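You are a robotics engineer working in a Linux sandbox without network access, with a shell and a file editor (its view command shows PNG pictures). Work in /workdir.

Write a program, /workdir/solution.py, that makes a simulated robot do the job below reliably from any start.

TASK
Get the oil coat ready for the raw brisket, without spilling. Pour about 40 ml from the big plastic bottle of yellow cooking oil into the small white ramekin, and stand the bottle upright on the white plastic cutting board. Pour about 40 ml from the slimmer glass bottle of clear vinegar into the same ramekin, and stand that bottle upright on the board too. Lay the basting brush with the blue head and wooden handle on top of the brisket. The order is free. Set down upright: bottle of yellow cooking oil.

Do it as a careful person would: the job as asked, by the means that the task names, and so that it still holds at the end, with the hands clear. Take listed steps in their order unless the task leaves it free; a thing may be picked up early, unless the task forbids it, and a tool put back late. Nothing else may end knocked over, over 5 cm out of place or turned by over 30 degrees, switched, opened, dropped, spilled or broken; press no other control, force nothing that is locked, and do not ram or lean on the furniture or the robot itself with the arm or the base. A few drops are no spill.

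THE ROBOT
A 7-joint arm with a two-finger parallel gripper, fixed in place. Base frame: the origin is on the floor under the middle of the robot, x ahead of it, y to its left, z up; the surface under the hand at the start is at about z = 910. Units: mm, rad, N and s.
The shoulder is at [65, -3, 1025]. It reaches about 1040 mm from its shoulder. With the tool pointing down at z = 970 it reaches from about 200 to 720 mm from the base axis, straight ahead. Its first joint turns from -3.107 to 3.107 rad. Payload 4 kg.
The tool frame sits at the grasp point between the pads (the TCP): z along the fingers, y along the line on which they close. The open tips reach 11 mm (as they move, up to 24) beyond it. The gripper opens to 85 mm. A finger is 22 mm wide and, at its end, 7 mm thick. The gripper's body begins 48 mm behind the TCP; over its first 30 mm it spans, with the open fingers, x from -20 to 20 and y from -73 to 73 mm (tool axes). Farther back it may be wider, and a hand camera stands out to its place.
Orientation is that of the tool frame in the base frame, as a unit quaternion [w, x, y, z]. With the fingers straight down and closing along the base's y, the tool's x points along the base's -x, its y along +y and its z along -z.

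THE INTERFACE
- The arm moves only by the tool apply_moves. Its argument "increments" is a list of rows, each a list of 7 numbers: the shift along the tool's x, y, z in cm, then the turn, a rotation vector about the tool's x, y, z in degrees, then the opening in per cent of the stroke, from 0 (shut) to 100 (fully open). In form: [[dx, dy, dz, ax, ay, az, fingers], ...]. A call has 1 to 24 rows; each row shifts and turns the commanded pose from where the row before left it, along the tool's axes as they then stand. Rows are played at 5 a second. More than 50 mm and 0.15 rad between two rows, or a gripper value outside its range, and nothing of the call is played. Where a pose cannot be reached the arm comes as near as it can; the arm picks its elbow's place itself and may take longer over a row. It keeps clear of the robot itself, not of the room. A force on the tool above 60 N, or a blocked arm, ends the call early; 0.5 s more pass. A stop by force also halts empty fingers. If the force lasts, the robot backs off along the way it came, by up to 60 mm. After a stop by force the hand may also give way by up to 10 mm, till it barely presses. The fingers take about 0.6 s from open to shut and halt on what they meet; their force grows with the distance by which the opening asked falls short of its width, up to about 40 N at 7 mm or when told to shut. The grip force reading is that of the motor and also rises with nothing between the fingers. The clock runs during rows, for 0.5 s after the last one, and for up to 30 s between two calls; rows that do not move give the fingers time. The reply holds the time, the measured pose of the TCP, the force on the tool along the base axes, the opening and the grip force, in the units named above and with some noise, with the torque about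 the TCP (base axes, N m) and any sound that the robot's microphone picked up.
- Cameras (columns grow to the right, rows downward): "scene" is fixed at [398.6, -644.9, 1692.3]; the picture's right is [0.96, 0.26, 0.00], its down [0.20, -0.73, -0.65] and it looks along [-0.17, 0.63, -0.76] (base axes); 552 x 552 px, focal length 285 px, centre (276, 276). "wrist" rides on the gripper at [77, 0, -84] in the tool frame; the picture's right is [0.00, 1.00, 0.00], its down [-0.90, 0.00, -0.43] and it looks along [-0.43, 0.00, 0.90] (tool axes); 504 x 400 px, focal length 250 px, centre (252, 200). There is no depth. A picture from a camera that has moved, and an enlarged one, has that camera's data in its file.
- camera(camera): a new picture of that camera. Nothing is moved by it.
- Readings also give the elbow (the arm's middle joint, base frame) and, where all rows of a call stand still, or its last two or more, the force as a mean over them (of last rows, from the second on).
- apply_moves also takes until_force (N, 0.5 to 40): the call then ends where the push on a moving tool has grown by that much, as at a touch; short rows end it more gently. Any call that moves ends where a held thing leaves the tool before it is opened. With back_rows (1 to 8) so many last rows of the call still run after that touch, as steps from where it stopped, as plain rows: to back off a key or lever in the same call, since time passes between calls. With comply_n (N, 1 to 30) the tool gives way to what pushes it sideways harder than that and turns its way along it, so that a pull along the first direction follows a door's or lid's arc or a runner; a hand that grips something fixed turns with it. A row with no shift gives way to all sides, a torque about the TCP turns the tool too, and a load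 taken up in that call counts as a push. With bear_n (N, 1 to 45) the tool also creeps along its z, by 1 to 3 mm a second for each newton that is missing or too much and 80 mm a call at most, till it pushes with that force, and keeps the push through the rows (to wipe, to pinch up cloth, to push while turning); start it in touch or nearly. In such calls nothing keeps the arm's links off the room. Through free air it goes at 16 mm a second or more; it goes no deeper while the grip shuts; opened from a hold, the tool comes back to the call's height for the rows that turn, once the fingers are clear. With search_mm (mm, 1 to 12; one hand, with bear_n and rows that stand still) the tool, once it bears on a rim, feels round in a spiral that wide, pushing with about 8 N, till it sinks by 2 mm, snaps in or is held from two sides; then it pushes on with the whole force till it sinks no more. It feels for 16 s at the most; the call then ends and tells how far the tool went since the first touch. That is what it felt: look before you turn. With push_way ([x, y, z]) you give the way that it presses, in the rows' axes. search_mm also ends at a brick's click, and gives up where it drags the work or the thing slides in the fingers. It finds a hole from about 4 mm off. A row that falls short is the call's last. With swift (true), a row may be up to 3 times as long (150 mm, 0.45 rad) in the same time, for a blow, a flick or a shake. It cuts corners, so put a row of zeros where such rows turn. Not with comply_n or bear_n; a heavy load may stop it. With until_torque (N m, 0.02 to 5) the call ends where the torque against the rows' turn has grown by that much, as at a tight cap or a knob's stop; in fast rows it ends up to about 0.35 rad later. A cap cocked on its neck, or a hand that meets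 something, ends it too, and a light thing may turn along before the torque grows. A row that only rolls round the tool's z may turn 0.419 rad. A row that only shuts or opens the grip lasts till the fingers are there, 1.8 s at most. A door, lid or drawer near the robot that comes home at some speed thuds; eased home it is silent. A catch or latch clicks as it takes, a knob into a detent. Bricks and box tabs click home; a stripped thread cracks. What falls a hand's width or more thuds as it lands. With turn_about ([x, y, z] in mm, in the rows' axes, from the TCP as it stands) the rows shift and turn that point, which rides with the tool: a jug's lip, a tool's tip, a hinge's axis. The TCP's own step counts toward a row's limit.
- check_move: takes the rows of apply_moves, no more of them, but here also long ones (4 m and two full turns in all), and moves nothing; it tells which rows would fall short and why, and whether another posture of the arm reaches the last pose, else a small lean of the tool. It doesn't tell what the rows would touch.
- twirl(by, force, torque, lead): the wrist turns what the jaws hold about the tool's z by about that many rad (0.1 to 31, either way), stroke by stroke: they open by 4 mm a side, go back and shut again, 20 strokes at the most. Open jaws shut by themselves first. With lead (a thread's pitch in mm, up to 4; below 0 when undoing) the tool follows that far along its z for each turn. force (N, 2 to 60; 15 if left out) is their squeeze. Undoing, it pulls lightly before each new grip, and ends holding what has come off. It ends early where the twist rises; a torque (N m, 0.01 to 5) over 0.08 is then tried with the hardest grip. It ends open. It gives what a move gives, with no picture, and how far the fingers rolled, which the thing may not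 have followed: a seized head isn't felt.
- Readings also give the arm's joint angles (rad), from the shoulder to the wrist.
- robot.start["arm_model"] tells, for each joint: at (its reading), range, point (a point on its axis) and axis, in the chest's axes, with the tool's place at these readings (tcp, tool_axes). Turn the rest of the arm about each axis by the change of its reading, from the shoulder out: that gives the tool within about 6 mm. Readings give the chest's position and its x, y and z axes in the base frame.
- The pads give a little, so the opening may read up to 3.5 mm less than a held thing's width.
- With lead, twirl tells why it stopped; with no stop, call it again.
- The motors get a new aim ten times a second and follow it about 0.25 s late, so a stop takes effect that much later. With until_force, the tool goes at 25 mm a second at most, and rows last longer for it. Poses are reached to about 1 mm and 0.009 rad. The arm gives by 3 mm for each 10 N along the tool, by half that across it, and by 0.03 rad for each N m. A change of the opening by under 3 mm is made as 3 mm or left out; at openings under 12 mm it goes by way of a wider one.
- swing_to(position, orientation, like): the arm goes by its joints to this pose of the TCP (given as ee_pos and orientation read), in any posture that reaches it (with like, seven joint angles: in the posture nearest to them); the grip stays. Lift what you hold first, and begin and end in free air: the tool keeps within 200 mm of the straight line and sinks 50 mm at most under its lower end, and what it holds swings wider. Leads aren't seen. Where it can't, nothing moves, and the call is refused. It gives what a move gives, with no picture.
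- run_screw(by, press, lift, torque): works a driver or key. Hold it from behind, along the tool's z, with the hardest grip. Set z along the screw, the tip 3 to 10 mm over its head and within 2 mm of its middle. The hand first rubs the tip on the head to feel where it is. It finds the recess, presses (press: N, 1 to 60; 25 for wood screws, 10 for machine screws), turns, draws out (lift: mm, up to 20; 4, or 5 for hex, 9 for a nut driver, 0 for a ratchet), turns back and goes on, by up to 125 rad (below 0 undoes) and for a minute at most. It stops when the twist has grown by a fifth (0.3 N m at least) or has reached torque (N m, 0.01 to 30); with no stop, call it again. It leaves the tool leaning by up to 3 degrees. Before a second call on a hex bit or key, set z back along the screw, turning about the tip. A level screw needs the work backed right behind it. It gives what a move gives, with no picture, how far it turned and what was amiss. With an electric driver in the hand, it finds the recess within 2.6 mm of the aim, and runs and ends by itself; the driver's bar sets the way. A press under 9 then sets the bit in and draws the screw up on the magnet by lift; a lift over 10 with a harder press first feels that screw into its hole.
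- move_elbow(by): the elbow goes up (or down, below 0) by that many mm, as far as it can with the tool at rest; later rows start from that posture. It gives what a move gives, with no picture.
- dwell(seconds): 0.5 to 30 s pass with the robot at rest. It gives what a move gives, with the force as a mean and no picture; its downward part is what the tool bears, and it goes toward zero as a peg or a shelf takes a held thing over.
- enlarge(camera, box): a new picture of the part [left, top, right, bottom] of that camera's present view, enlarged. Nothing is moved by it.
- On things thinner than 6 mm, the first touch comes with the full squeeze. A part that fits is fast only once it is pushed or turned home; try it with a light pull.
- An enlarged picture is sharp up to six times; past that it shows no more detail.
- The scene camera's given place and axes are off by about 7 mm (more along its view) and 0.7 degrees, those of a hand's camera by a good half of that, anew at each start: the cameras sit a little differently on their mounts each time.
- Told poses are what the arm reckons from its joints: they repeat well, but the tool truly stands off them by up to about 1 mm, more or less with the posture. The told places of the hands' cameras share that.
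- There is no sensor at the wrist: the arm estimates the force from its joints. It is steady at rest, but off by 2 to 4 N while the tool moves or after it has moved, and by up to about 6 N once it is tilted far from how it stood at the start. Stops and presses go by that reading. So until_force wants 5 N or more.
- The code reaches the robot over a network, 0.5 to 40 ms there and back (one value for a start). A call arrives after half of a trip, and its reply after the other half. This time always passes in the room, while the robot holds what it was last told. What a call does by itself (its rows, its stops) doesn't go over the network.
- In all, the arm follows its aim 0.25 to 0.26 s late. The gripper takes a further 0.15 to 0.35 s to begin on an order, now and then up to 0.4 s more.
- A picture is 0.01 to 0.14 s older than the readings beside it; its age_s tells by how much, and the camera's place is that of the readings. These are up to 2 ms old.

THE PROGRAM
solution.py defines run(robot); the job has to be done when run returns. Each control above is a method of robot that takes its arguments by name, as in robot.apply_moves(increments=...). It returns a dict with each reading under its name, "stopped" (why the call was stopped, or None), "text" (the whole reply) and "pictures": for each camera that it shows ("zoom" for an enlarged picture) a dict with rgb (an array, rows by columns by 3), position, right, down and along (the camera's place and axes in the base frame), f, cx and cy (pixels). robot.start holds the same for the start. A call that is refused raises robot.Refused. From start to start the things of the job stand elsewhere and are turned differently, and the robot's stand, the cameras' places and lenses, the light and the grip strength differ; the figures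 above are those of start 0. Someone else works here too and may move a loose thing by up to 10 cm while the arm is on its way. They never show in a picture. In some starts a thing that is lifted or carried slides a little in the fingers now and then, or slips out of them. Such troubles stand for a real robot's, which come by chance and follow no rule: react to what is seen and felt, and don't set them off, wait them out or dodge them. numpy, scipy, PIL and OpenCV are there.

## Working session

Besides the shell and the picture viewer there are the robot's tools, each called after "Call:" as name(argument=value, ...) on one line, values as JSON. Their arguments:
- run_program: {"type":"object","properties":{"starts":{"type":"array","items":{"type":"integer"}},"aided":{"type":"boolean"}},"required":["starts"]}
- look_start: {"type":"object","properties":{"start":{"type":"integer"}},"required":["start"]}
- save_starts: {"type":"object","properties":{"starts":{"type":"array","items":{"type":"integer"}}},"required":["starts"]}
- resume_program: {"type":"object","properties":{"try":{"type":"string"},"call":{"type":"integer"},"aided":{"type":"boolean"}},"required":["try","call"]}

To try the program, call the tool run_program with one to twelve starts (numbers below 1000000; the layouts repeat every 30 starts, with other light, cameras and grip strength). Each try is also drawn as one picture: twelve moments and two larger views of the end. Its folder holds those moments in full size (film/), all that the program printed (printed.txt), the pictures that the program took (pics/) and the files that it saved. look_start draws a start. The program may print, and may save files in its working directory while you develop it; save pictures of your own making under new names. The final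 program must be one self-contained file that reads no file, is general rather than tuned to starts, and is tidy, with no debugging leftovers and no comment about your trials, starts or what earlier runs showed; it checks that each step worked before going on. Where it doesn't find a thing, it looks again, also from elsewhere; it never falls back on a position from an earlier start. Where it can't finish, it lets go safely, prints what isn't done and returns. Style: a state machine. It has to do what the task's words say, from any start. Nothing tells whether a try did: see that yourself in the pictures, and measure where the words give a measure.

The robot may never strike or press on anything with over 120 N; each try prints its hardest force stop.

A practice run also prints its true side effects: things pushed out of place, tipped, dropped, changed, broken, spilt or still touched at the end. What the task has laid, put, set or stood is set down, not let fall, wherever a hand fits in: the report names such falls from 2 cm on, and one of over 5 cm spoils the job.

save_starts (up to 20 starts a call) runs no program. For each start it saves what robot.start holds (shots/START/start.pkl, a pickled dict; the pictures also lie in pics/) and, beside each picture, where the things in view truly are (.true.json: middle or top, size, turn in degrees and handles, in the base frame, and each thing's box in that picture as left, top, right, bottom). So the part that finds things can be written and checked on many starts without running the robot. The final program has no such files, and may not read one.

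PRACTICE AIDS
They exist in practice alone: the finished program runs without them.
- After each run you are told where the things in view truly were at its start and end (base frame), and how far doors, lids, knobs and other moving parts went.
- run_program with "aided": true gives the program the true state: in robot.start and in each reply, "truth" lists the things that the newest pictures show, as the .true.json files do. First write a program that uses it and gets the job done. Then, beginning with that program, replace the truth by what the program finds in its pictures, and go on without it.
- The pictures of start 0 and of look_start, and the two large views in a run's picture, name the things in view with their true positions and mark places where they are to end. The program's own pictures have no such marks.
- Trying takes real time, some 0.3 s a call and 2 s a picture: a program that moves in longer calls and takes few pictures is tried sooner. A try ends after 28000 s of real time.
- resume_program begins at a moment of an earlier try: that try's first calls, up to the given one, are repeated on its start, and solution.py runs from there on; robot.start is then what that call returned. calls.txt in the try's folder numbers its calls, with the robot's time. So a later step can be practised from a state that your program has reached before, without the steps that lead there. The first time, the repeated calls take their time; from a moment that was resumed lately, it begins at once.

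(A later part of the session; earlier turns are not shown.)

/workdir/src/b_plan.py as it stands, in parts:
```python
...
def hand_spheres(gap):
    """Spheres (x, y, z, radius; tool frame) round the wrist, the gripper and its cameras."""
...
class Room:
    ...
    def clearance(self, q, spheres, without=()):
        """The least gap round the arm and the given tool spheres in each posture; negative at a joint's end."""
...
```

```bash
cd /workdir; cat src/b_plan.py
```

```text
# ---------------------------------------------------------------- the robot's shape and the room

class Kinematics:
    """The arm as shoulder, elbow and wrist; its inverse keeps the elbow up."""

    def __init__(self, start):
        model = start["arm_model"]
        points = np.array(model["point"] + [model["tcp"]]) + start["chest position"]
        self.shoulder = np.array([points[0, 0], points[0, 1], points[1, 2]])
        self.upper, self.fore, self.hand = np.linalg.norm(points[[3, 5, 7]] - points[[1, 3, 5]], axis=1)
        self.low, self.high = np.array(model["range"]).T

    def forward(self, q):
        """TCP, tool axes and elbow for rows of joint angles."""
        upper = turn(2, q[:, 0]) @ turn(1, q[:, 1])
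        fore = upper @ turn(2, -q[:, 2]) @ turn(1, q[:, 3])
        axes = fore @ turn(2, -q[:, 4]) @ turn(1, q[:, 5]) @ turn(2, np.pi - q[:, 6])
        elbow = self.shoulder + self.upper * upper[:, :, 2]
        return elbow + self.fore * fore[:, :, 2] + self.hand * axes[:, :, 2], axes, elbow

    def inverse(self, tcp, axes, bend):
        """Joint angles for poses, with the wrist bent down (1) or up (-1). Out of reach gives a straight elbow."""
        reach = tcp - self.hand * axes[:, :, 2] - self.shoulder
        span = np.linalg.norm(reach, axis=1)
        q = np.zeros((len(reach), 7))
        q[:, 0] = np.arctan2(reach[:, 1], reach[:, 0])
        q[:, 3] = np.arccos(np.clip((span ** 2 - self.upper ** 2 - self.fore ** 2) / (2 * self.upper * self.fore), -1, 1))
        q[:, 1] = np.arccos(reach[:, 2] / span) - np.arctan2(self.fore * np.sin(q[:, 3]),
                                                             self.upper + self.fore * np.cos(q[:, 3]))
        rest = (turn(2, q[:, 0]) @ turn(1, q[:, 1] + q[:, 3])).transpose(0, 2, 1) @ axes @ turn(2, np.pi)
        q[:, 5] = bend * np.arccos(np.clip(rest[:, 2, 2], -1, 1))
        q[:, 4] = -np.arctan2(bend * rest[:, 1, 2], bend * rest[:, 0, 2])
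        q[:, 6] = -np.arctan2(bend * rest[:, 2, 1], -bend * rest[:, 2, 0])
        return q

    def slack(self, q):
        """How far the nearest joint is from its end, or the elbow from being stretched."""
        return np.minimum(np.minimum(q - self.low, self.high - q).min(1), q[:, 3] - 0.25)


def hand_spheres(gap):
    """Spheres (x, y, z, radius; tool frame) round the wrist, the gripper and its cameras."""
    half = gap / 2
    spheres = [(0, 0, z, 46) for z in (-310, -265, -220, -175, -130)] + [(0, 0, -88, 40), (77, 0, -92, 27)]
    for side in (-1, 1):
        spheres += [(58, side * 25, -160, 28), (0, side * (36 + half / 5), -72, 28),
                    (0, side * (20 + half * 0.8), -38, 19), (0, side * (half + 6), -12, 14),
                    (0, side * (half + 3), 12 - half / 4, 12)]
    return np.array(spheres, float)


def bottle_spheres(bottle, grip_height):
    """Spheres (tool frame) round a bottle that is held from the side."""
    radius = bottle.tiers[0][0]
    spheres = [(8, y, z, 8) for y, z, _ in circle((0, 0), radius - 6, 0, 10)]
    for height in np.arange(radius, bottle.height, 30.0):
        spheres.append((height, 0, 0, next(r for r, top in bottle.tiers if top - r / 2 > height or top == bottle.height)))
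    return np.array(spheres, float) - [grip_height, 0, 0, 0]


class Room:
    """What the arm has to keep clear of: the counter, a height map of the clutter, and the job's things."""
    CELL = 10.0
    CORNER = np.array([-400.0, -900.0, COUNTER])
    SHAPE = (150, 200, 52)
    MAST = np.array([[-58.0, 168.0, 700.0], [-50.0, 168.0, 1800.0]])
    HEAD = np.array([[-20.0, 168.0, 1520.0], [-20.0, 168.0, 1700.0]])

    def __init__(self, kinematics):
        self.kin = kinematics
        self.things = {}
        self.set_clutter(np.zeros(self.SHAPE[:2]))

    def set_clutter(self, heights):
        self.heights = heights
        solid = np.arange(self.SHAPE[2]) * self.CELL < np.maximum(heights + self.CELL / 2, 1)[:, :, None]
        self.field = ndimage.distance_transform_edt(~solid).astype(np.float32) * self.CELL

    def set_thing(self, name, foot, tiers):
        self.things[name] = [(foot[0], foot[1], radius, foot[2] + top) for radius, top in tiers]

    def distance(self, points, without=()):
        index = np.moveaxis((points - self.CORNER) / self.CELL, -1, 0)
        out = ndimage.map_coordinates(self.field, index, order=1, mode="nearest")
        for name, tiers in self.things.items():
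            if name not in without:
                off = np.hypot(points[..., 0] - tiers[0][0], points[..., 1] - tiers[0][1])
                for _, _, radius, top in tiers:
                    out = np.minimum(out, np.hypot(np.maximum(off - radius, 0), np.maximum(points[..., 2] - top, 0)))
        return out

    def clearance(self, q, spheres, without=()):
        """The least gap round the arm and the given tool spheres in each posture; negative at a joint's end."""
        kin = self.kin
        tcp, axes, elbow = kin.forward(q)
        wrist = tcp - kin.hand * axes[:, :, 2]
        share = np.linspace(0.15, 1, 6)[None, :, None]
        links = np.concatenate([kin.shoulder + share * (elbow - kin.shoulder)[:, None],
                                elbow[:, None] + share * (wrist - elbow)[:, None]], 1)
        tool = tcp[:, None] + spheres[:, :3] @ axes.transpose(0, 2, 1)
        points = np.concatenate([links, tool], 1)
        radii = np.concatenate([np.full(links.shape[1], 48.0), spheres[:, 3]])
        gap = np.minimum(self.distance(points, without), segment_distance(points, *self.MAST) - 32)
        gap = (np.minimum(gap, segment_distance(points, *self.HEAD) - 95) - radii).min(1)
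        own = np.minimum(segment_distance(tool, kin.shoulder - 300 * UP, kin.shoulder),
                         segment_distance(tool, kin.shoulder, elbow[:, None]))
        gap = np.minimum(gap, (own - 52 - spheres[:, 3]).min(1))
        return np.minimum(gap, 400 * (kin.slack(q) - 0.05))


# ---------------------------------------------------------------- planning

def between(a, b, scale, step=15.0):
    """States on the straight line from a to b, about a step apart."""
    count = max(2, int(np.linalg.norm((b - a) * scale) / step) + 2)
    return a + np.linspace(0, 1, count)[:, None] * (b - a)


def find_route(start, goal, vias, clearance, scale, margin):
    """The shortest chain of straight legs over the vias that keeps the margin, or as much of it as its ends allow."""
    ends = clearance(np.array([start, goal]))
    nodes = np.vstack([start, goal, vias[clearance(vias) > margin + 5]])
    cost = np.linalg.norm((nodes[:, None] - nodes[None]) * scale, axis=2) + 40.0
    checked = set()
    for _ in range(400):
        _, before = csgraph.dijkstra(cost, indices=0, return_predecessors=True)
        if before[1] < 0:
            return None
        chain = [1]
        while chain[-1] != 0:
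            chain.append(before[chain[-1]])
        for leg in zip(chain, chain[1:]):
            if leg in checked:
                continue
            states = between(nodes[leg[0]], nodes[leg[1]], scale)
            near = [end - 2 + 0.1 * np.maximum(np.linalg.norm((states - node) * scale, axis=1) - 30, 0)
                    for end, node in zip(ends, nodes)]
            if np.any(clearance(states) < np.minimum(margin, np.minimum(*near))):
                cost[leg] = cost[leg[::-1]] = np.inf
                break
            checked.add(leg)
        else:
            return nodes[chain[::-1]]
    return None


def poses_of(states):
    """TCPs and tool axes for rows of hand states (x, y, z, azimuth, pitch, roll)."""
    return states[:, :3], hand_axes(*states[:, 3:].T)


def raised(state, height):
    return state + [0, 0, height, 0, 0, 0]


@dataclass
class Pour:
    """A way of tipping a bottle over the ramekin by rolling the hand."""
    bottle: Bottle
    target: np.ndarray      # the ramekin's middle
    mouth: np.ndarray       # the middle of the bottle's mouth in the tool frame
    azimuth: float
    pitch: float
    side: int
    height: float           # of the TCP over the counter

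    def angles(self, tilts_deg):
        roll = np.arccos(np.cos(np.radians(np.atleast_1d(tilts_deg))) / np.cos(self.pitch))
        return np.column_stack(np.broadcast_arrays(self.azimuth, self.pitch, self.side * roll))

    def states(self, tilts_deg):
        """Hand states for the bottle's tilts. The TCP stays put, except where the foot has to clear the counter."""
        bottle, tilt = self.bottle, np.radians(np.atleast_1d(tilts_deg))
        axes = hand_axes(*self.angles(bottle.usual_tilt)[0])
        forward = heading(np.arctan2(axes[1, 0], axes[0, 0]))
        tcp = self.target - axes @ self.mouth - bottle.throw * forward
        hang = (bottle.height - self.mouth[0]) * np.cos(tilt) + bottle.tiers[0][0] * np.sin(tilt)
        z = COUNTER + np.maximum(self.height, hang + self.height - 75)
        return np.column_stack([np.full(len(z), tcp[0]), np.full(len(z), tcp[1]), z, self.angles(tilts_deg)])


class Planner:
    """Chooses grips, pours and standing places, and the routes between them."""
    JOINT_SCALE = np.array([600.0, 600.0, 400.0, 500.0, 250.0, 300.0, 100.0])
    STATE_SCALE = np.array([1.0, 1.0, 1.0, 250.0, 300.0, 250.0])
    AZIMUTHS = np.radians(np.arange(-150.0, 200.0, 5.0))
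    BACK_OFF = 95.0
    LIFT = 30.0

    def __init__(self, kinematics, room):
        self.kin, self.room = kinematics, room
        self.random = np.random.default_rng(0)

    def side_joints(self, states):
        return self.kin.inverse(*poses_of(np.atleast_2d(states)), -1)

    def side_clearance(self, states, spheres, without=()):
        """Clearance of states with the wrist bent up, which also shun its singular, straight posture."""
        q = self.side_joints(states.reshape(-1, 6))
        gap = np.minimum(self.room.clearance(q, spheres, without), 400 * (-q[:, 5] - 0.1))
        return gap.reshape(states.shape[:-1])

    def swing_route(self, start, goal, spheres, without=()):
        """Postures to swing through."""
        for margin, count in ((35.0, 0), (35.0, 150), (20.0, 250), (10.0, 400)):
            blend = self.random.uniform(0, 1, (count, 1)).round() * 0.8 + self.random.uniform(0, 0.2, (count, 1))
            vias = start + blend * (goal - start) + self.random.normal(0, 0.3, (count, 7)) * [1, 1, 0.2, 1, 1, 1.5, 0.5]
            vias[:, [1, 3]] -= self.random.uniform(0, 0.45, (count, 2))
            route = find_route(start, goal, np.vstack([vias, goal]), lambda q: self.room.clearance(q, spheres, without),
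                               self.JOINT_SCALE, margin)
            if route is not None:
                return route
        return None

    def carry_route(self, start, goal, bottle, spheres):
        """Hand states that bring a bottle from start to goal, tipped no further than at either end."""
        for margin, count in ((25.0, 0), (25.0, 300), (20.0, 600), (12.0, 900)):
            vias = start + self.random.uniform(0, 1, (count, 1)) * (goal - start)
            vias[:, 4:] = start[4:] + self.random.uniform(-0.3, 1.3, (count, 1)).clip(0, 1) * (goal - start)[4:]
            vias[:, :4] += self.random.normal(0, 1, (count, 4)) * [90, 90, 0, 0.45] * self.random.uniform(0, 1.4, (count, 1))
            vias[:, 2] += self.random.uniform(0, 1, count) ** 2 * count / 2.5
            route = find_route(start, goal, np.vstack([vias, goal]),
                               lambda states: self.side_clearance(states, spheres, [bottle.name]), self.STATE_SCALE, margin)
            if route is not None:
                return route
        return None

    def approach(self, bottle, foot, azimuth):
        """Level-hand states from the stand-off to the grip. A shoulder is come down on from a little above."""
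        grip = np.array([foot[0], foot[1], foot[2] + bottle.grip_height, azimuth, 0.0, 0.0])
        over = raised(grip, bottle.come_down)
        back = np.array([*heading(azimuth), 0, 0, 0])
        return np.array([over - self.BACK_OFF * back, over - self.BACK_OFF / 2 * back, over, grip])

    def grip_clearance(self, bottle, foot):
        """For each azimuth, the room for the open hand to come to a standing bottle and lift it."""
        states = np.array([self.approach(bottle, foot, azimuth) for azimuth in self.AZIMUTHS])
        states = np.concatenate([states, raised(states[:, -1:], 2 * self.LIFT)], 1)
        return self.side_clearance(states, hand_spheres(STROKE), [bottle.name]).min(1)

    def pour_clearance(self, pours, spheres):
        bottle = pours[0].bottle
        tilts = np.linspace(bottle.ready_tilt, bottle.last_tilt - 5, 6)
        return self.side_clearance(np.array([pour.states(tilts) for pour in pours]), spheres, [bottle.name]).min(1)

    def pours(self, bottle, target, mouth, spheres):
        """(cost, pour) for the ways of pouring that have room, best first."""
        found = []
        for pitch_deg, pitch_cost in bottle.pitches:
            pours = [Pour(bottle, target, mouth, azimuth, np.radians(pitch_deg), side, height)
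                     for azimuth in self.AZIMUTHS for side in (-1, 1) for height in (100.0, 112.0, 124.0)]
            found += [(30 / (gap - 2) + (pour.height - 100) / 20 + pitch_cost, pour)
                      for pour, gap in zip(pours, self.pour_clearance(pours, spheres)) if gap > 6]
        return sorted(found, key=lambda pair: pair[0])

    def travel(self, joints, other):
        """A cost for going from some postures to others."""
        return 0.6 * np.abs(joints - other)[..., [0, 4]].sum(-1)

    def pour_route(self, start, pours, spheres):
        """The best of the pours that can be reached from a hand state, and the route to it."""
        ready = np.array([pour.states(pour.bottle.ready_tilt)[0] for _, pour in pours])
        costs = np.array([cost for cost, _ in pours]) + self.travel(self.side_joints(ready), self.side_joints(start))
        for _ in range(4):
            index = costs.argmin()
            if costs[index] == np.inf:
                break
            pour = pours[index][1]
            route = self.carry_route(start, ready[index], pour.bottle, spheres)
            if route is not None:
                return pour, route
            costs[np.linalg.norm(ready[:, 3:] - ready[index, 3:], axis=1) < 0.25] = np.inf
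        return None, None

    def grips(self, bottle, foot, faces, target):
        """Azimuths of the grip, best first: with room round the hand, square to flat faces, and near a good pour."""
        gaps = self.grip_clearance(bottle, foot)
        lifted = np.array([raised(self.approach(bottle, foot, azimuth)[-1], self.LIFT) for azimuth in self.AZIMUTHS])
        costs = np.where(gaps > 10, 40 / np.maximum(gaps, 1), np.inf)
        if faces is not None:
            costs += (wrap(self.AZIMUTHS - faces, np.pi / 2) / 0.25) ** 2
        spheres = np.vstack([hand_spheres(bottle.grip_width), bottle_spheres(bottle, bottle.grip_height)])
        if target is not None:
            pours = self.pours(bottle, target, np.array([bottle.height - bottle.grip_height, 0.0, 0.0]), spheres)
            if not pours:
                return
            ready = self.side_joints(np.array([pour.states(bottle.ready_tilt)[0] for _, pour in pours]))
            costs += (self.travel(self.side_joints(lifted)[:, None], ready) + [cost for cost, _ in pours]).min(1)
        for index in np.argsort(costs)[:6]:
            if costs[index] < np.inf and (target is None or self.pour_route(lifted[index], pours, spheres)[0] is not None):
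                yield self.AZIMUTHS[index]

    def stand_route(self, start, bottle, spots, spheres):
        """The route to over the best of the (x, y, cost) spots on the board at which the hand can let go and back off."""
        options = []
        for x, y, cost in spots:
            foot = np.array([x, y, COUNTER + BOARD_THICKNESS])
            gaps = self.grip_clearance(bottle, foot)
            goals = np.array([self.approach(bottle, foot, azimuth)[-1] for azimuth in self.AZIMUTHS])
            costs = cost + 60 / np.maximum(gaps, 1) + self.travel(self.side_joints(goals), self.side_joints(start))
            options += [(c, tuple(goal)) for c, goal, gap in zip(costs, goals, gaps) if gap > 12]
        for _, goal in sorted(options)[:60:6]:
            route = self.carry_route(start, raised(np.array(goal), self.LIFT), bottle, spheres)
            if route is not None:
                return route
        return None
```

```bash
cd /workdir; cat src/c_arm.py src/d_view.py; cat dev/exp_survey.py dev/truth.py dev/vis.py dev/mont.py
```

```text
# ---------------------------------------------------------------- moving

class Lost(Trouble):
    """The held thing has left the fingers."""


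class Arm:
    """Sends moves to the robot, keeps the commanded pose, and raises Trouble where a move does not arrive."""

    def __init__(self, robot, kinematics):
        self.robot, self.kin = robot, kinematics
        self.opening = 100.0
        self.note(robot.start)
        self.aim = self.tcp, self.axes

    def note(self, reply):
        self.time, self.gap = reply["t"], reply["finger_gap"]
        self.tcp, self.joints = np.array(reply["ee_pos"], float), np.array(reply["joint angles"], float)
        self.axes = Rotation.from_quat(np.roll(reply["orientation"], -1)).as_matrix()
        self.force = np.array(reply.get("mean force", reply["force"]), float)
        return reply

    def state(self):
        """The commanded pose as a hand state, its azimuth unwound as the first joint is."""
        tcp, axes = self.aim
        azimuth = self.joints[0] + wrap(np.arctan2(axes[1, 2], axes[0, 2]) - self.joints[0])
        return np.array([*tcp, azimuth, -np.arcsin(axes[2, 2]), np.arctan2(-axes[2, 1], axes[2, 0])])

    def play(self, poses, **options):
        """One row to each pose. Tells whether a touch that was asked for has ended the move."""
        rows, (tcp, axes) = [], self.aim
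        for next_tcp, next_axes in poses:
            spin = Rotation.from_matrix(axes.T @ next_axes).as_rotvec(degrees=True)
            rows.append([*map(float, axes.T @ (next_tcp - tcp) / 10), *map(float, spin), self.opening])
            tcp, axes = next_tcp, next_axes
        reply = self.note(self.robot.apply_moves(increments=rows, **options))
        short = any("out of reach" in key for key in reply)
        self.aim = (self.tcp, self.axes) if reply["stopped"] or short else (tcp, axes)
        self.check(reply["stopped"], touch_wanted="until_force" in options)
        if short:
            raise Trouble("a pose was out of reach")
        return bool(reply["stopped"])

    @staticmethod
    def check(stopped, touch_wanted=False):
        if stopped and "left the tool" in stopped:
            raise Lost("the held thing left the fingers")
        if stopped and not touch_wanted:
            raise Trouble(f"a move was stopped: {stopped}")

    def glide(self, states, step=25.0, **options):
        """Along a chain of hand states, easing in and out."""
        length = np.r_[0, np.cumsum(np.linalg.norm(np.diff(states, axis=0) * Planner.STATE_SCALE, axis=1) + 1e-6)]
        calls = int(length[-1] / (20 * step)) + 1
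        count = int(length[-1] / calls / step) + (3 if length[-1] > step else 1)
        speed = np.minimum(1, np.minimum(np.arange(count) + 1, count - np.arange(count)) / 2.5)
        for call in range(calls):
            at = length[-1] * (call + np.cumsum(speed) / speed.sum()) / calls
            path = np.column_stack([np.interp(at, length, column) for column in states.T])
            if self.play(zip(*poses_of(path)), **options):
                return True
        return False

    def shift(self, by, step=20.0, **options):
        tcp, axes = self.aim
        count = int(np.linalg.norm(by) / step) + 1
        return self.play([(tcp + np.asarray(by) * (i + 1) / count, axes) for i in range(count)], **options)

    def swing(self, joints):
        """To a posture, by the joints; in halves where the robot will not go there at once."""
        tcp, axes, _ = self.kin.forward(joints[None])
        orientation = np.roll(Rotation.from_matrix(axes[0]).as_quat(), 1)
        try:
            reply = self.robot.swing_to(position=tcp[0].tolist(), orientation=orientation.tolist(), like=joints.tolist())
        except self.robot.Refused:
            if np.abs(joints - self.joints).max() < 0.4:
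                raise Trouble("a swing was refused") from None
            self.swing((self.joints + joints) / 2)
            return self.swing(joints)
        self.note(reply)
        self.aim = (self.tcp, self.axes) if reply["stopped"] else (tcp[0], axes[0])
        self.check(reply["stopped"])

    def fingers(self, opening):
        self.opening = float(opening)
        self.play([self.aim] * 3)

    def rest(self, seconds):
        self.note(self.robot.dwell(seconds=seconds))
# ---------------------------------------------------------------- pictures

class View:
    """A picture with its camera. The mount is a correction (shift, rotation vector) in the camera's own axes."""

    def __init__(self, picture, mount=np.zeros(6), balance=np.ones(3)):
        self.picture = picture
        self.rgb = (np.asarray(picture["rgb"]) * balance).astype(np.float32)
        self.size = np.array(self.rgb.shape[1::-1])
        self.f, self.centre = picture["f"], np.array([picture["cx"], picture["cy"]])
        self.valid = np.ones(self.rgb.shape[:2], np.float32)
        self.set_mount(mount)

    def set_mount(self, mount):
        told = np.array([self.picture[key] for key in ("right", "down", "along")], float)
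        self.position = self.picture["position"] + mount[:3] @ told
        self.axes = Rotation.from_rotvec(mount[3:]).as_matrix() @ told

    def depth(self, points):
        return (points - self.position) @ self.axes[2]

    def project(self, points):
        local = (points - self.position) @ self.axes.T
        return self.centre + self.f * local[..., :2] / np.maximum(local[..., 2:], 1e-3)

    def rays(self, pixels):
        flat = (pixels - self.centre) / self.f
        return flat @ self.axes[:2] + self.axes[2]

    def on_plane(self, pixels, z):
        rays = self.rays(pixels)
        return self.position + rays * ((z - self.position[2]) / rays[..., 2:])

    def sample(self, image, pixels):
        """An image's values at a grid of pixels; NaN outside the picture and on the fingers."""
        at = np.clip(pixels - 0.5, -9999, 9999).astype(np.float32)
        values = cv2.remap(image, at, None, cv2.INTER_LINEAR, borderMode=cv2.BORDER_REPLICATE)
        values[cv2.remap(self.valid, at, None, cv2.INTER_LINEAR) < 0.99] = np.nan
        return values


def outline_edges(view, image, points, reach):
    """Where the image drops across the outline of a convex shape: (model points as blends, normals, found pixels)."""
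    pixels = view.project(points)
    hull = cv2.convexHull(pixels.astype(np.float32), returnPoints=False)[:, 0]
    ends = np.column_stack([hull, np.roll(hull, -1)])
    sides = pixels[ends[:, 1]] - pixels[ends[:, 0]]
    lengths = np.linalg.norm(sides, axis=1) + 1e-9
    run = np.cumsum(lengths)
    at = (np.arange(160) + 0.5) / 160 * run[-1]
    side = np.searchsorted(run, at)
    share = 1 - (run[side] - at) / lengths[side]
    blend = np.zeros((len(at), len(points)))
    blend[np.arange(len(at)), ends[side, 0]], blend[np.arange(len(at)), ends[side, 1]] = 1 - share, share
    normals = sides[side, ::-1] * [1, -1] / lengths[side, None]
    scale = view.f / view.depth(blend @ points)
    offsets = np.maximum(reach * scale, 2.5)[:, None] * np.linspace(-1, 1, 41)
    grid = (blend @ pixels)[:, None] + offsets[..., None] * normals[:, None]
    drop = -ndimage.gaussian_filter1d(view.sample(image, grid), 1.5, axis=1, order=1, mode="nearest")
    seen = np.isfinite(drop).all(1)
    drop = np.nan_to_num(drop)
    best = drop.argmax(1)
    height = drop.max(1) * 4 * np.maximum(1, 1 / (offsets[:, 1] - offsets[:, 0]) / 1.5)
    peak = np.maximum(drop - 0.6 * drop.max(1, keepdims=True), 0) * (np.abs(np.arange(41) - best[:, None]) <= 5) + 1e-12
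    found = (grid * peak[..., None]).sum(1) / peak.sum(1)[:, None]
    return blend[seen], (normals / scale[:, None])[seen], found[seen], height[seen]


def fit_outline(shape, guess, spread, views, images, reaches, contrast):
    """Moves a convex shape(params) till its outline lies on the images' edges.

    Gives the parameters, and the share of the visible outline along which an edge agrees.
    """
    params, agree = np.array(guess, float), 0.0
    for reach in reaches:
        edges = [(view, *outline_edges(view, image, shape(params), reach)) for view, image in zip(views, images)
                 if view.depth(shape(params)).min() > 15]
        visible = sum(len(edge[1]) for edge in edges)
        edges = [(view, *(part[height > contrast] for part in parts)) for view, *parts, height in edges]
        if sum(len(edge[1]) for edge in edges) < 20:
            return params, 0.0

        def misses(trial):
            points = shape(trial)
            return np.concatenate([((blend @ view.project(points) - found) * normals).sum(1)
                                   for view, blend, normals, found in edges])

        def cost(trial):
            miss = misses(trial) / (0.1 * reach + 0.2)
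            return np.r_[np.sign(miss) * np.sqrt(np.log1p(miss ** 2)), (trial - guess) / spread]

        params = optimize.least_squares(cost, params, x_scale=spread, max_nfev=15).x
        agree = (np.abs(misses(params)) < 0.5 * reach).sum() / visible
    return params, agree
np.set_printoptions(precision=2,suppress=True,linewidth=170)
import time
def run(robot):
    kin=Kinematics(robot.start); room=Room(kin); P=Planner(kin,room); arm=Arm(robot,kin)
    gx,gy=np.meshgrid(*[np.arange(n)*10+c for n,c in zip(Room.SHAPE[:2],Room.CORNER)],indexing='ij')
    room.set_clutter(np.where(np.hypot(gx-60,gy)>200,330.,0.))
    arm.shift([0,0,1262-arm.tcp[2]],step=30)
    def arc(r,z,pitch,off,azs):
        az=np.radians(azs); return np.column_stack([kin.shoulder[:2]+r*heading(az)[:,:2],np.full(len(az),z),az+np.radians(off),np.full(len(az),np.radians(pitch)),0*az])
    A=arc(350,1390,50,40,np.arange(75,-86,-20.)); B=arc(500,1330,65,0,np.arange(-65,56,30.))
    S=np.vstack([A,B]); Q=kin.inverse(*poses_of(S),1); print(room.clearance(Q,hand_spheres(85)))
    if abs(arm.joints[0]-arm.joints[2])>5: pass
    t0=time.time()
    for q in P.swing_route(arm.joints,Q[0],hand_spheres(85))[1:]:
        arm.swing(q); print('swing',arm.time,arm.joints-q)
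    robot.camera(camera='wrist')
    for a,b,q in zip(S,S[1:],Q[1:]):
        arm.glide(np.array([a,b]),step=48); r=robot.camera(camera='wrist'); print(arm.time,r['t'],arm.joints-q,arm.tcp-b[:3],np.array(r['ee_pos'])-arm.tcp,time.time()-t0)
    robot.camera(camera='scene')
def kitchen(truth):
    """dev only: obstacles from the truth via the kitchen frame."""
    T={t['name']:t for t in truth}
    b=T['meat board']; a=np.radians(b['yaw']-90); Rk=turn(2,a)[:2,:2]; o=np.array(b['top'][:2])-Rk@[400,490]
    gx,gy=np.meshgrid(np.arange(Room.SHAPE[0])*10+Room.CORNER[0],np.arange(Room.SHAPE[1])*10+Room.CORNER[1],indexing='ij')
    K=(np.stack([gx,gy],-1)-o)@Rk; H=np.zeros(gx.shape)
    for x,y,r,h in ((550,-40,36,158),(748,-84,42,137),(792,120,60,300),(792,120,20,358),(792,120,97,20),(611,75,65,46),(50,750,30,160),(467,32,18,12),(740,397,60,30),(560,-225,100,45),(440,-200,60,40),(732,-770,30,330)):
        H[np.hypot(K[...,0]-x,K[...,1]-y)<r]=np.maximum(h,H[np.hypot(K[...,0]-x,K[...,1]-y)<r])
    m=(abs(K[...,0]-517)<195)&(abs(K[...,1]+228)<130); H[m]=np.maximum(H[m],18)
    m=(abs(K[...,0]-400)<130)&(abs(K[...,1]-490)<190); H[m]=11
    H[K[...,1]>930]=500
    return H,Rk,o
import sys,pickle,json,time,glob,os
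from PIL import Image
for f in ('src/a_head.py','src/b_plan.py','src/c_arm.py','src/d_view.py','src/e_find.py','dev/truth.py'):
    if os.path.exists('/workdir/'+f): exec(compile(open('/workdir/'+f).read(),f,'exec'))
sys.path.insert(0,'/workdir/dev'); from mont import mont
np.set_printoptions(precision=2,suppress=True,linewidth=200)
def load(f):
    p=json.load(open(f[:-4]+'.json')); p={k:(np.array(v) if isinstance(v,list) else v) for k,v in p.items()}
    p['rgb']=np.array(Image.open(f).convert('RGB')); return p
def truth_of(s): return {t['name']:t for t in json.load(open(f'/workdir/shots/{s%30}/pics/000_scene.true.json'))['things']}
def u8(x): return np.clip(np.nan_to_num(x),0,255).astype(np.uint8)
import sys
from PIL import Image
def mont(files,cols=3,out='/workdir/dev/m.png',scale=1):
    ims=[Image.open(f).convert('RGB') if isinstance(f,str) else Image.fromarray(f) for f in files]
    ims=[i.resize((int(i.width*scale),int(i.height*scale)),Image.LANCZOS) for i in ims]
    w=max(i.width for i in ims);h=max(i.height for i in ims)
    m=Image.new('RGB',(w*cols,h*((len(ims)+cols-1)//cols)))
    for k,i in enumerate(ims): m.paste(i,((k%cols)*w,(k//cols)*h))
    m.save(out)
if __name__=='__main__': mont(sys.argv[3:],int(sys.argv[1]),scale=float(sys.argv[2]))
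```

```bash
cd /workdir; sed -i "s/print(arm.time,r\['t'\],arm.joints-q,arm.tcp-b\[:3\],np.array(r\['ee_pos'\])-arm.tcp,time.time()-t0)/print(arm.time,arm.joints-q,arm.tcp-b[:3])/" dev/exp_survey.py; cat dev/exp_survey.py | tail -4; cat dev/exp_hold.py; cat dev/t.py; cat src/a_head.py <(echo) src/b_plan.py <(echo;echo) src/c_arm.py dev/truth.py dev/exp_survey.py > solution.py; python3 -c "import solution"
```

```text
    robot.camera(camera='wrist')
    for a,b,q in zip(S,S[1:],Q[1:]):
        arm.glide(np.array([a,b]),step=48); r=robot.camera(camera='wrist'); print(arm.time,arm.joints-q,arm.tcp-b[:3])
    robot.camera(camera='scene')
np.set_printoptions(precision=1,suppress=True,linewidth=170)
import dataclasses
def run(robot):
    truth=robot.start['truth']; T={t['name']:t for t in truth}
    kin=Kinematics(robot.start); room=Room(kin); P=Planner(kin,room); arm=Arm(robot,kin)
    H,Rk,o=kitchen(truth); room.set_clutter(H)
    N={'oil':'bottle of cooking oil','vinegar':'bottle of vinegar'}
    feet={b.name:np.r_[T[N[b.name]]['centre'][:2],COUNTER] for b in (OIL,VINEGAR)}
    ram=np.r_[T['rub bowl']['centre'][:2],COUNTER]; room.set_thing('ramekin',ram,[(45,46)])
    for b in (OIL,VINEGAR): room.set_thing(b.name,feet[b.name],b.tiers)
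    def tr(tag,b):
        r=robot.camera(camera='wrist'); t=[t for t in r['truth'] if t['name']==N[b.name]][0]
        qm=P.side_joints(arm.state())[0]
        print(tag,arm.time,'in tool',arm.axes.T@(np.array(t['centre'])-arm.tcp),'tilt',t['tilt'],'gap',arm.gap,'F',arm.force,'dq',np.round(arm.joints-qm,2).tolist(),'err',arm.tcp-arm.aim[0],flush=True)
        return np.array(t['centre'])
    arm.shift([0,0,1262-arm.tcp[2]])
    mode={3:('v',122,15),18:('o',276,15),25:('o',276,0),9:('o',219,0)}[[k for k,x in ((3,(490,263)),(18,(440,313)),(25,(447,329)),(9,(402,270))) if np.hypot(*(feet['vinegar'][:2]-x))<3][0]]
    b=dataclasses.replace(OIL if mode[0]=='o' else VINEGAR,grip_height=float(mode[1]))
    if mode[1]==219: b=dataclasses.replace(b,come_down=28.,grip_width=80.)
    faces=np.radians(T[N['oil']]['yaw']) if mode[1]==219 else None
    az=next(P.grips(b,feet[b.name],faces,ram))
    if faces is not None: az-=wrap(az-faces,np.pi/2)
    ap=P.approach(b,feet[b.name],az)
    for q in P.swing_route(arm.joints,P.side_joints(ap[0])[0],hand_spheres(85))[1:]:
        arm.swing(q); print('swing',arm.time,np.round(arm.joints-q,2).tolist())
    tr('standoff',b)
    if faces is None: arm.glide(ap,step=15)
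    else:
        arm.glide(ap[:3],step=15); print(arm.shift([0,0,-42],3,until_force=6),arm.tcp[2]-910)
    tr('at',b); arm.fingers(0); tr('shut',b); arm.shift([0,0,30],10); c=tr('lift',b)
    sph=np.vstack([hand_spheres(b.grip_width),bottle_spheres(b,b.grip_height)]); mouth=arm.axes.T@(c-arm.tcp)+[b.height/2,0,0]
    pours=[(c,p) for c,p in P.pours(b,ram,mouth,sph) if abs(p.pitch-np.radians(mode[2]))<0.01]
    pour,route=P.pour_route(arm.state(),pours,sph); print(pour.azimuth,pour.side,pour.height)
    arm.glide(route); tr('ready',b)
    arm.glide(pour.states(np.linspace(b.ready_tilt,b.dry_tilt+4,5))); tr('dry',b)
    def look(tag):
        pic=robot.camera(camera='wrist')['pictures']['wrist']
        pts=np.vstack([circle(ram,46,910),circle(ram,46,956),circle(ram,20,1030)]); d=pts-pic['position']; z=d@pic['along']
        uv=np.c_[pic['cx']+pic['f']*(d@pic['right'])/z,pic['cy']+pic['f']*(d@pic['down'])/z]
        lo=np.maximum(uv.min(0),0); hi=np.minimum(uv.max(0),[504,400])
        robot.enlarge(camera='wrist',box=[int(lo[0]),int(lo[1]),int(hi[0]),int(hi[1])])
    look('dry'); t=b.dry_tilt+4
    def rest(s):
        r=arm.note(robot.dwell(seconds=s)); print('   ',r['t'],r['mean force'],r['torque'],r['joint angles'],r['finger_gap'],flush=True); return arm.force[2]
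    while t<b.last_tilt:
        t+=1.0; arm.play(zip(*poses_of(pour.states(t)))); print(t,arm.time,arm.force)
        f0=rest(0.5); f1=rest(0.5)
        if f1-f0>0.04 and rest(0.5)-f1>0.02: break
    for i in range(4):
        rest(1.0); look(0)
    t+=0.5; arm.play(zip(*poses_of(pour.states(t)))); print(t,arm.time,arm.force)
    for i in range(3):
        rest(1.0); look(0)
    tr('pour',b)
    arm.glide(pour.states([t,t-8])); print('back'); rest(1); rest(1);  look(0)
    arm.glide(pour.states([t-8,t-6])); print('fwd'); rest(1); rest(1); tr('end',b)
exec(open('dev/vis.py').read())
def ramekin_shape(p): return np.vstack([circle(p,r,p[2]+z,72) for r,z in ((44.5,43),(44,45),(42.3,46),(41,1))])
ims=[]
for run,s,n in (('009_start0',0,3),('014_start25',25,3),('014_start9',9,3),('014_start3',3,3),('013_start18',18,3),('013_start9',9,3)):
    fs=sorted(glob.glob(f'runs/{run}/pics/*wrist.png'))
    ram=np.r_[truth_of(s)['rub bowl']['centre'][:2],910]
    fs=[f for f in fs if np.linalg.norm(load(f)['position']-ram)<175]
    for f in [fs[0],fs[len(fs)//2],fs[-4],fs[-1]]:
        v=View(load(f)); img=np.log(v.rgb.min(2)+10)
        p,ag=fit_outline(ramekin_shape,ram,np.array([10,10,3.]),[v],[img],(8,4,2,1.5),0.15)
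        print(f,p-ram,round(ag,2),v.position-ram)
        a0=np.arctan2(*(p-v.position)[1::-1]); A=a0+np.radians(np.arange(-80,80,0.75)); Z=np.arange(50,0,-0.125)
        P=p+37.5*heading(A)[None]+Z[:,None,None]*UP
        im=u8(255*(v.sample(v.rgb,v.project(P))/200)**0.8)
        for z in range(0,50,5): cv2.line(im,(0,(50-z)*8),(10,(50-z)*8),(255,0,0))
        ims.append(im)
mont(ims,8)
```

Call:
run_program(starts=[1], aided=true)

```text
start 1: the program ran to its end; ended at 35 s after 31 calls; force stops 0; side effects: none; picture: runs/016_start1/film.png
truly, at the start (base frame, mm): bottle of cooking oil middle [521.0, -294.0, 1053.0], turned 15.0 degrees; rub bowl middle [334.0, -320.0, 933.0], turned 5.0 degrees; meat board top [700.0, -7.0, 921.0], turned 45.0 degrees; bottle of vinegar middle [486.0, -149.0, 1026.0], turned 57.0 degrees; basting brush middle [672.0, -248.0, 916.0], turned 45.0 degrees; raw beef brisket middle [293.0, -605.0, 932.0]; plastic board middle [700.0, -7.0, 915.0], turned 45.0 degrees
truly, at the end (base frame, mm): bottle of cooking oil middle [521.0, -294.0, 1053.0], turned 15.0 degrees; rub bowl middle [334.0, -320.0, 933.0], turned 5.0 degrees; meat board top [700.0, -7.0, 921.0], turned 45.0 degrees; bottle of vinegar middle [486.0, -149.0, 1026.0], turned 57.0 degrees; basting brush middle [672.0, -248.0, 916.0], turned 45.0 degrees; raw beef brisket middle [293.0, -605.0, 932.0]; head of the pepper mill middle [636.0, 424.0, 1053.0], turned to -0.0 degrees (shut 0.0, open 3600.0)
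truly, parts that move: salt dial turns from -90 (shut) to 120 (open) degrees: 0 at the start, 0 to 0 on the way, 0 at the end; head of the pepper mill turns from 0 (shut) to 3600 (open) degrees: -0 at the start, -0 to -0 on the way, -0 at the end
[36.32 50.92 50.92 44.99 40.64 38.52 38.96 41.9  46.87 76.75 76.75 76.75 76.75 40.16]
swing 4.2 [-0.02 -0.05 -0.1   0.02  0.08 -0.   -0.04]
swing 9.3 [ 0.15 -0.01  0.14  0.01  0.01 -0.01 -0.  ]
11.0 [ 0.34 -0.01  0.3   0.02  0.03 -0.02 -0.01] [ 0.45  0.1  -0.8 ]
12.8 [ 0.53 -0.02  0.46  0.02  0.05 -0.02 -0.02] [ 0.1   0.15 -0.9 ]
14.6 [ 0.72 -0.04  0.61  0.02  0.09 -0.04 -0.05] [0.13 0.61 0.  ]
16.3 [ 0.93 -0.06  0.77  0.03  0.13 -0.06 -0.08] [-0.27 -0.1  -0.7 ]
18.2 [ 1.22 -0.1   0.93  0.03  0.23 -0.1  -0.14] [-0.41  0.12 -0.3 ]
20.1 [ 1.44 -0.15  1.02  0.02  0.35 -0.12 -0.22] [ 0.31  0.19 -0.3 ]
21.8 [ 1.62 -0.22  1.02  0.02  0.49 -0.16 -0.32] [-0.12  0.11 -0.4 ]
23.7 [ 1.77 -0.29  1.    0.02  0.63 -0.17 -0.41] [-0.1  -0.33 -0.5 ]
25.9 [ 0.57  0.09  1.2   0.03 -0.57  0.08  0.26] [-0.51  0.15  0.  ]
28.2 [ 0.52  0.06  1.04  0.02 -0.47  0.06  0.22] [ 0.62  0.29 -0.4 ]
30.5 [ 0.47  0.04  0.91  0.02 -0.4   0.04  0.19] [ 0.4   0.38 -0.4 ]
33.0 [ 0.38  0.02  0.73  0.02 -0.31  0.03  0.14] [ 0.45  0.59 -1.1 ]
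35.4 [ 0.3   0.01  0.55  0.01 -0.23  0.01  0.11] [ 0.31  1.22 -1.4 ]
```

```bash
cd /workdir; ls runs/016_start1/pics; python3 dev/mont.py 4 0.8 runs/016_start1/pics/*wrist.png runs/016_start1/pics/*scene.png
```

```text
000_scene.json
000_scene.png
000_wrist.json
000_wrist.png
005_wrist.json
005_wrist.png
007_wrist.json
007_wrist.png
009_wrist.json
009_wrist.png
012_wrist.json
012_wrist.png
014_wrist.json
014_wrist.png
016_wrist.json
016_wrist.png
019_wrist.json
019_wrist.png
021_wrist.json
021_wrist.png
023_wrist.json
023_wrist.png
026_wrist.json
026_wrist.png
028_wrist.json
028_wrist.png
030_wrist.json
030_wrist.png
033_wrist.json
033_wrist.png
035_wrist.json
035_wrist.png
036_scene.json
036_scene.png
```

View /workdir/dev/m.png

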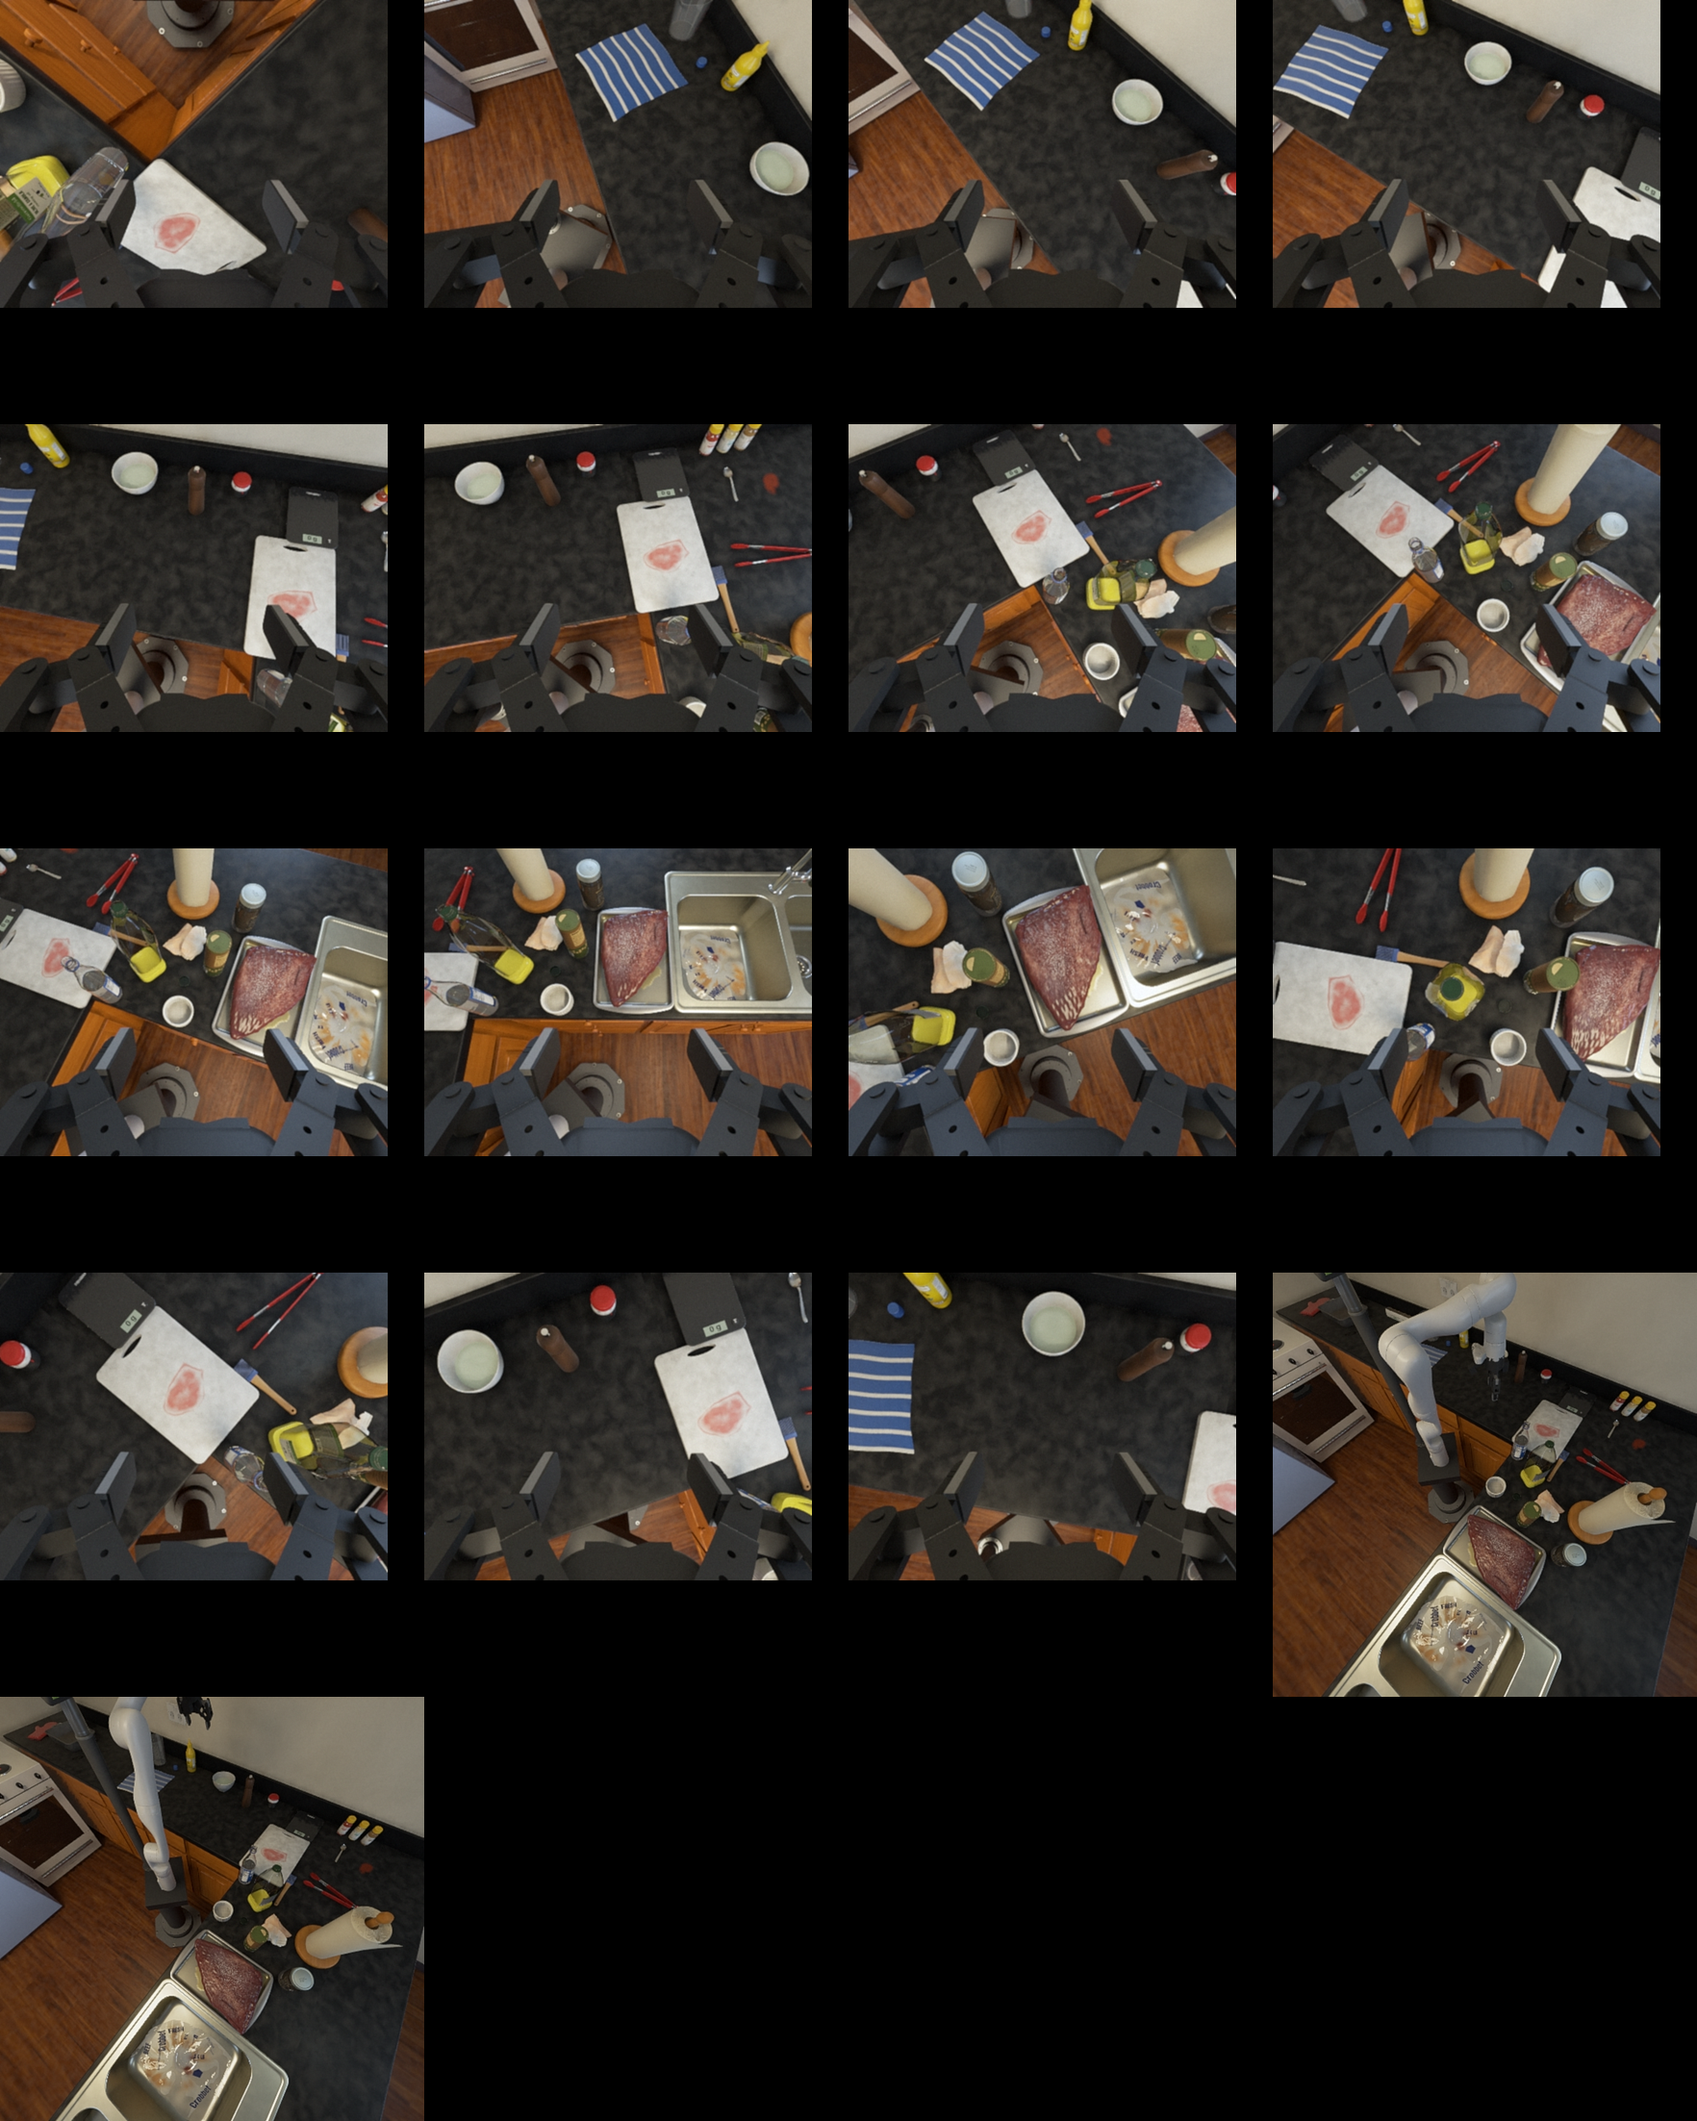

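```bash
cd /workdir; python3 - <<'E'
s=open('dev/exp_survey.py').read()
s=s.replace("np.arange(-65,56,30.)","np.arange(-65,56,20.)").replace("; print(room.clearance(Q,hand_spheres(85)))","").replace("; print('swing',arm.time,arm.joints-q)","").replace("; print(arm.time,arm.joints-q,arm.tcp-b[:3])","")
s+="    print(arm.time,arm.joints)\n"
open('dev/exp_survey.py','w').write(s)
E
cat src/a_head.py <(echo) src/b_plan.py <(echo;echo) src/c_arm.py dev/truth.py dev/exp_survey.py > solution.py; python3 -c "import solution"
```

```text
(no output)
```

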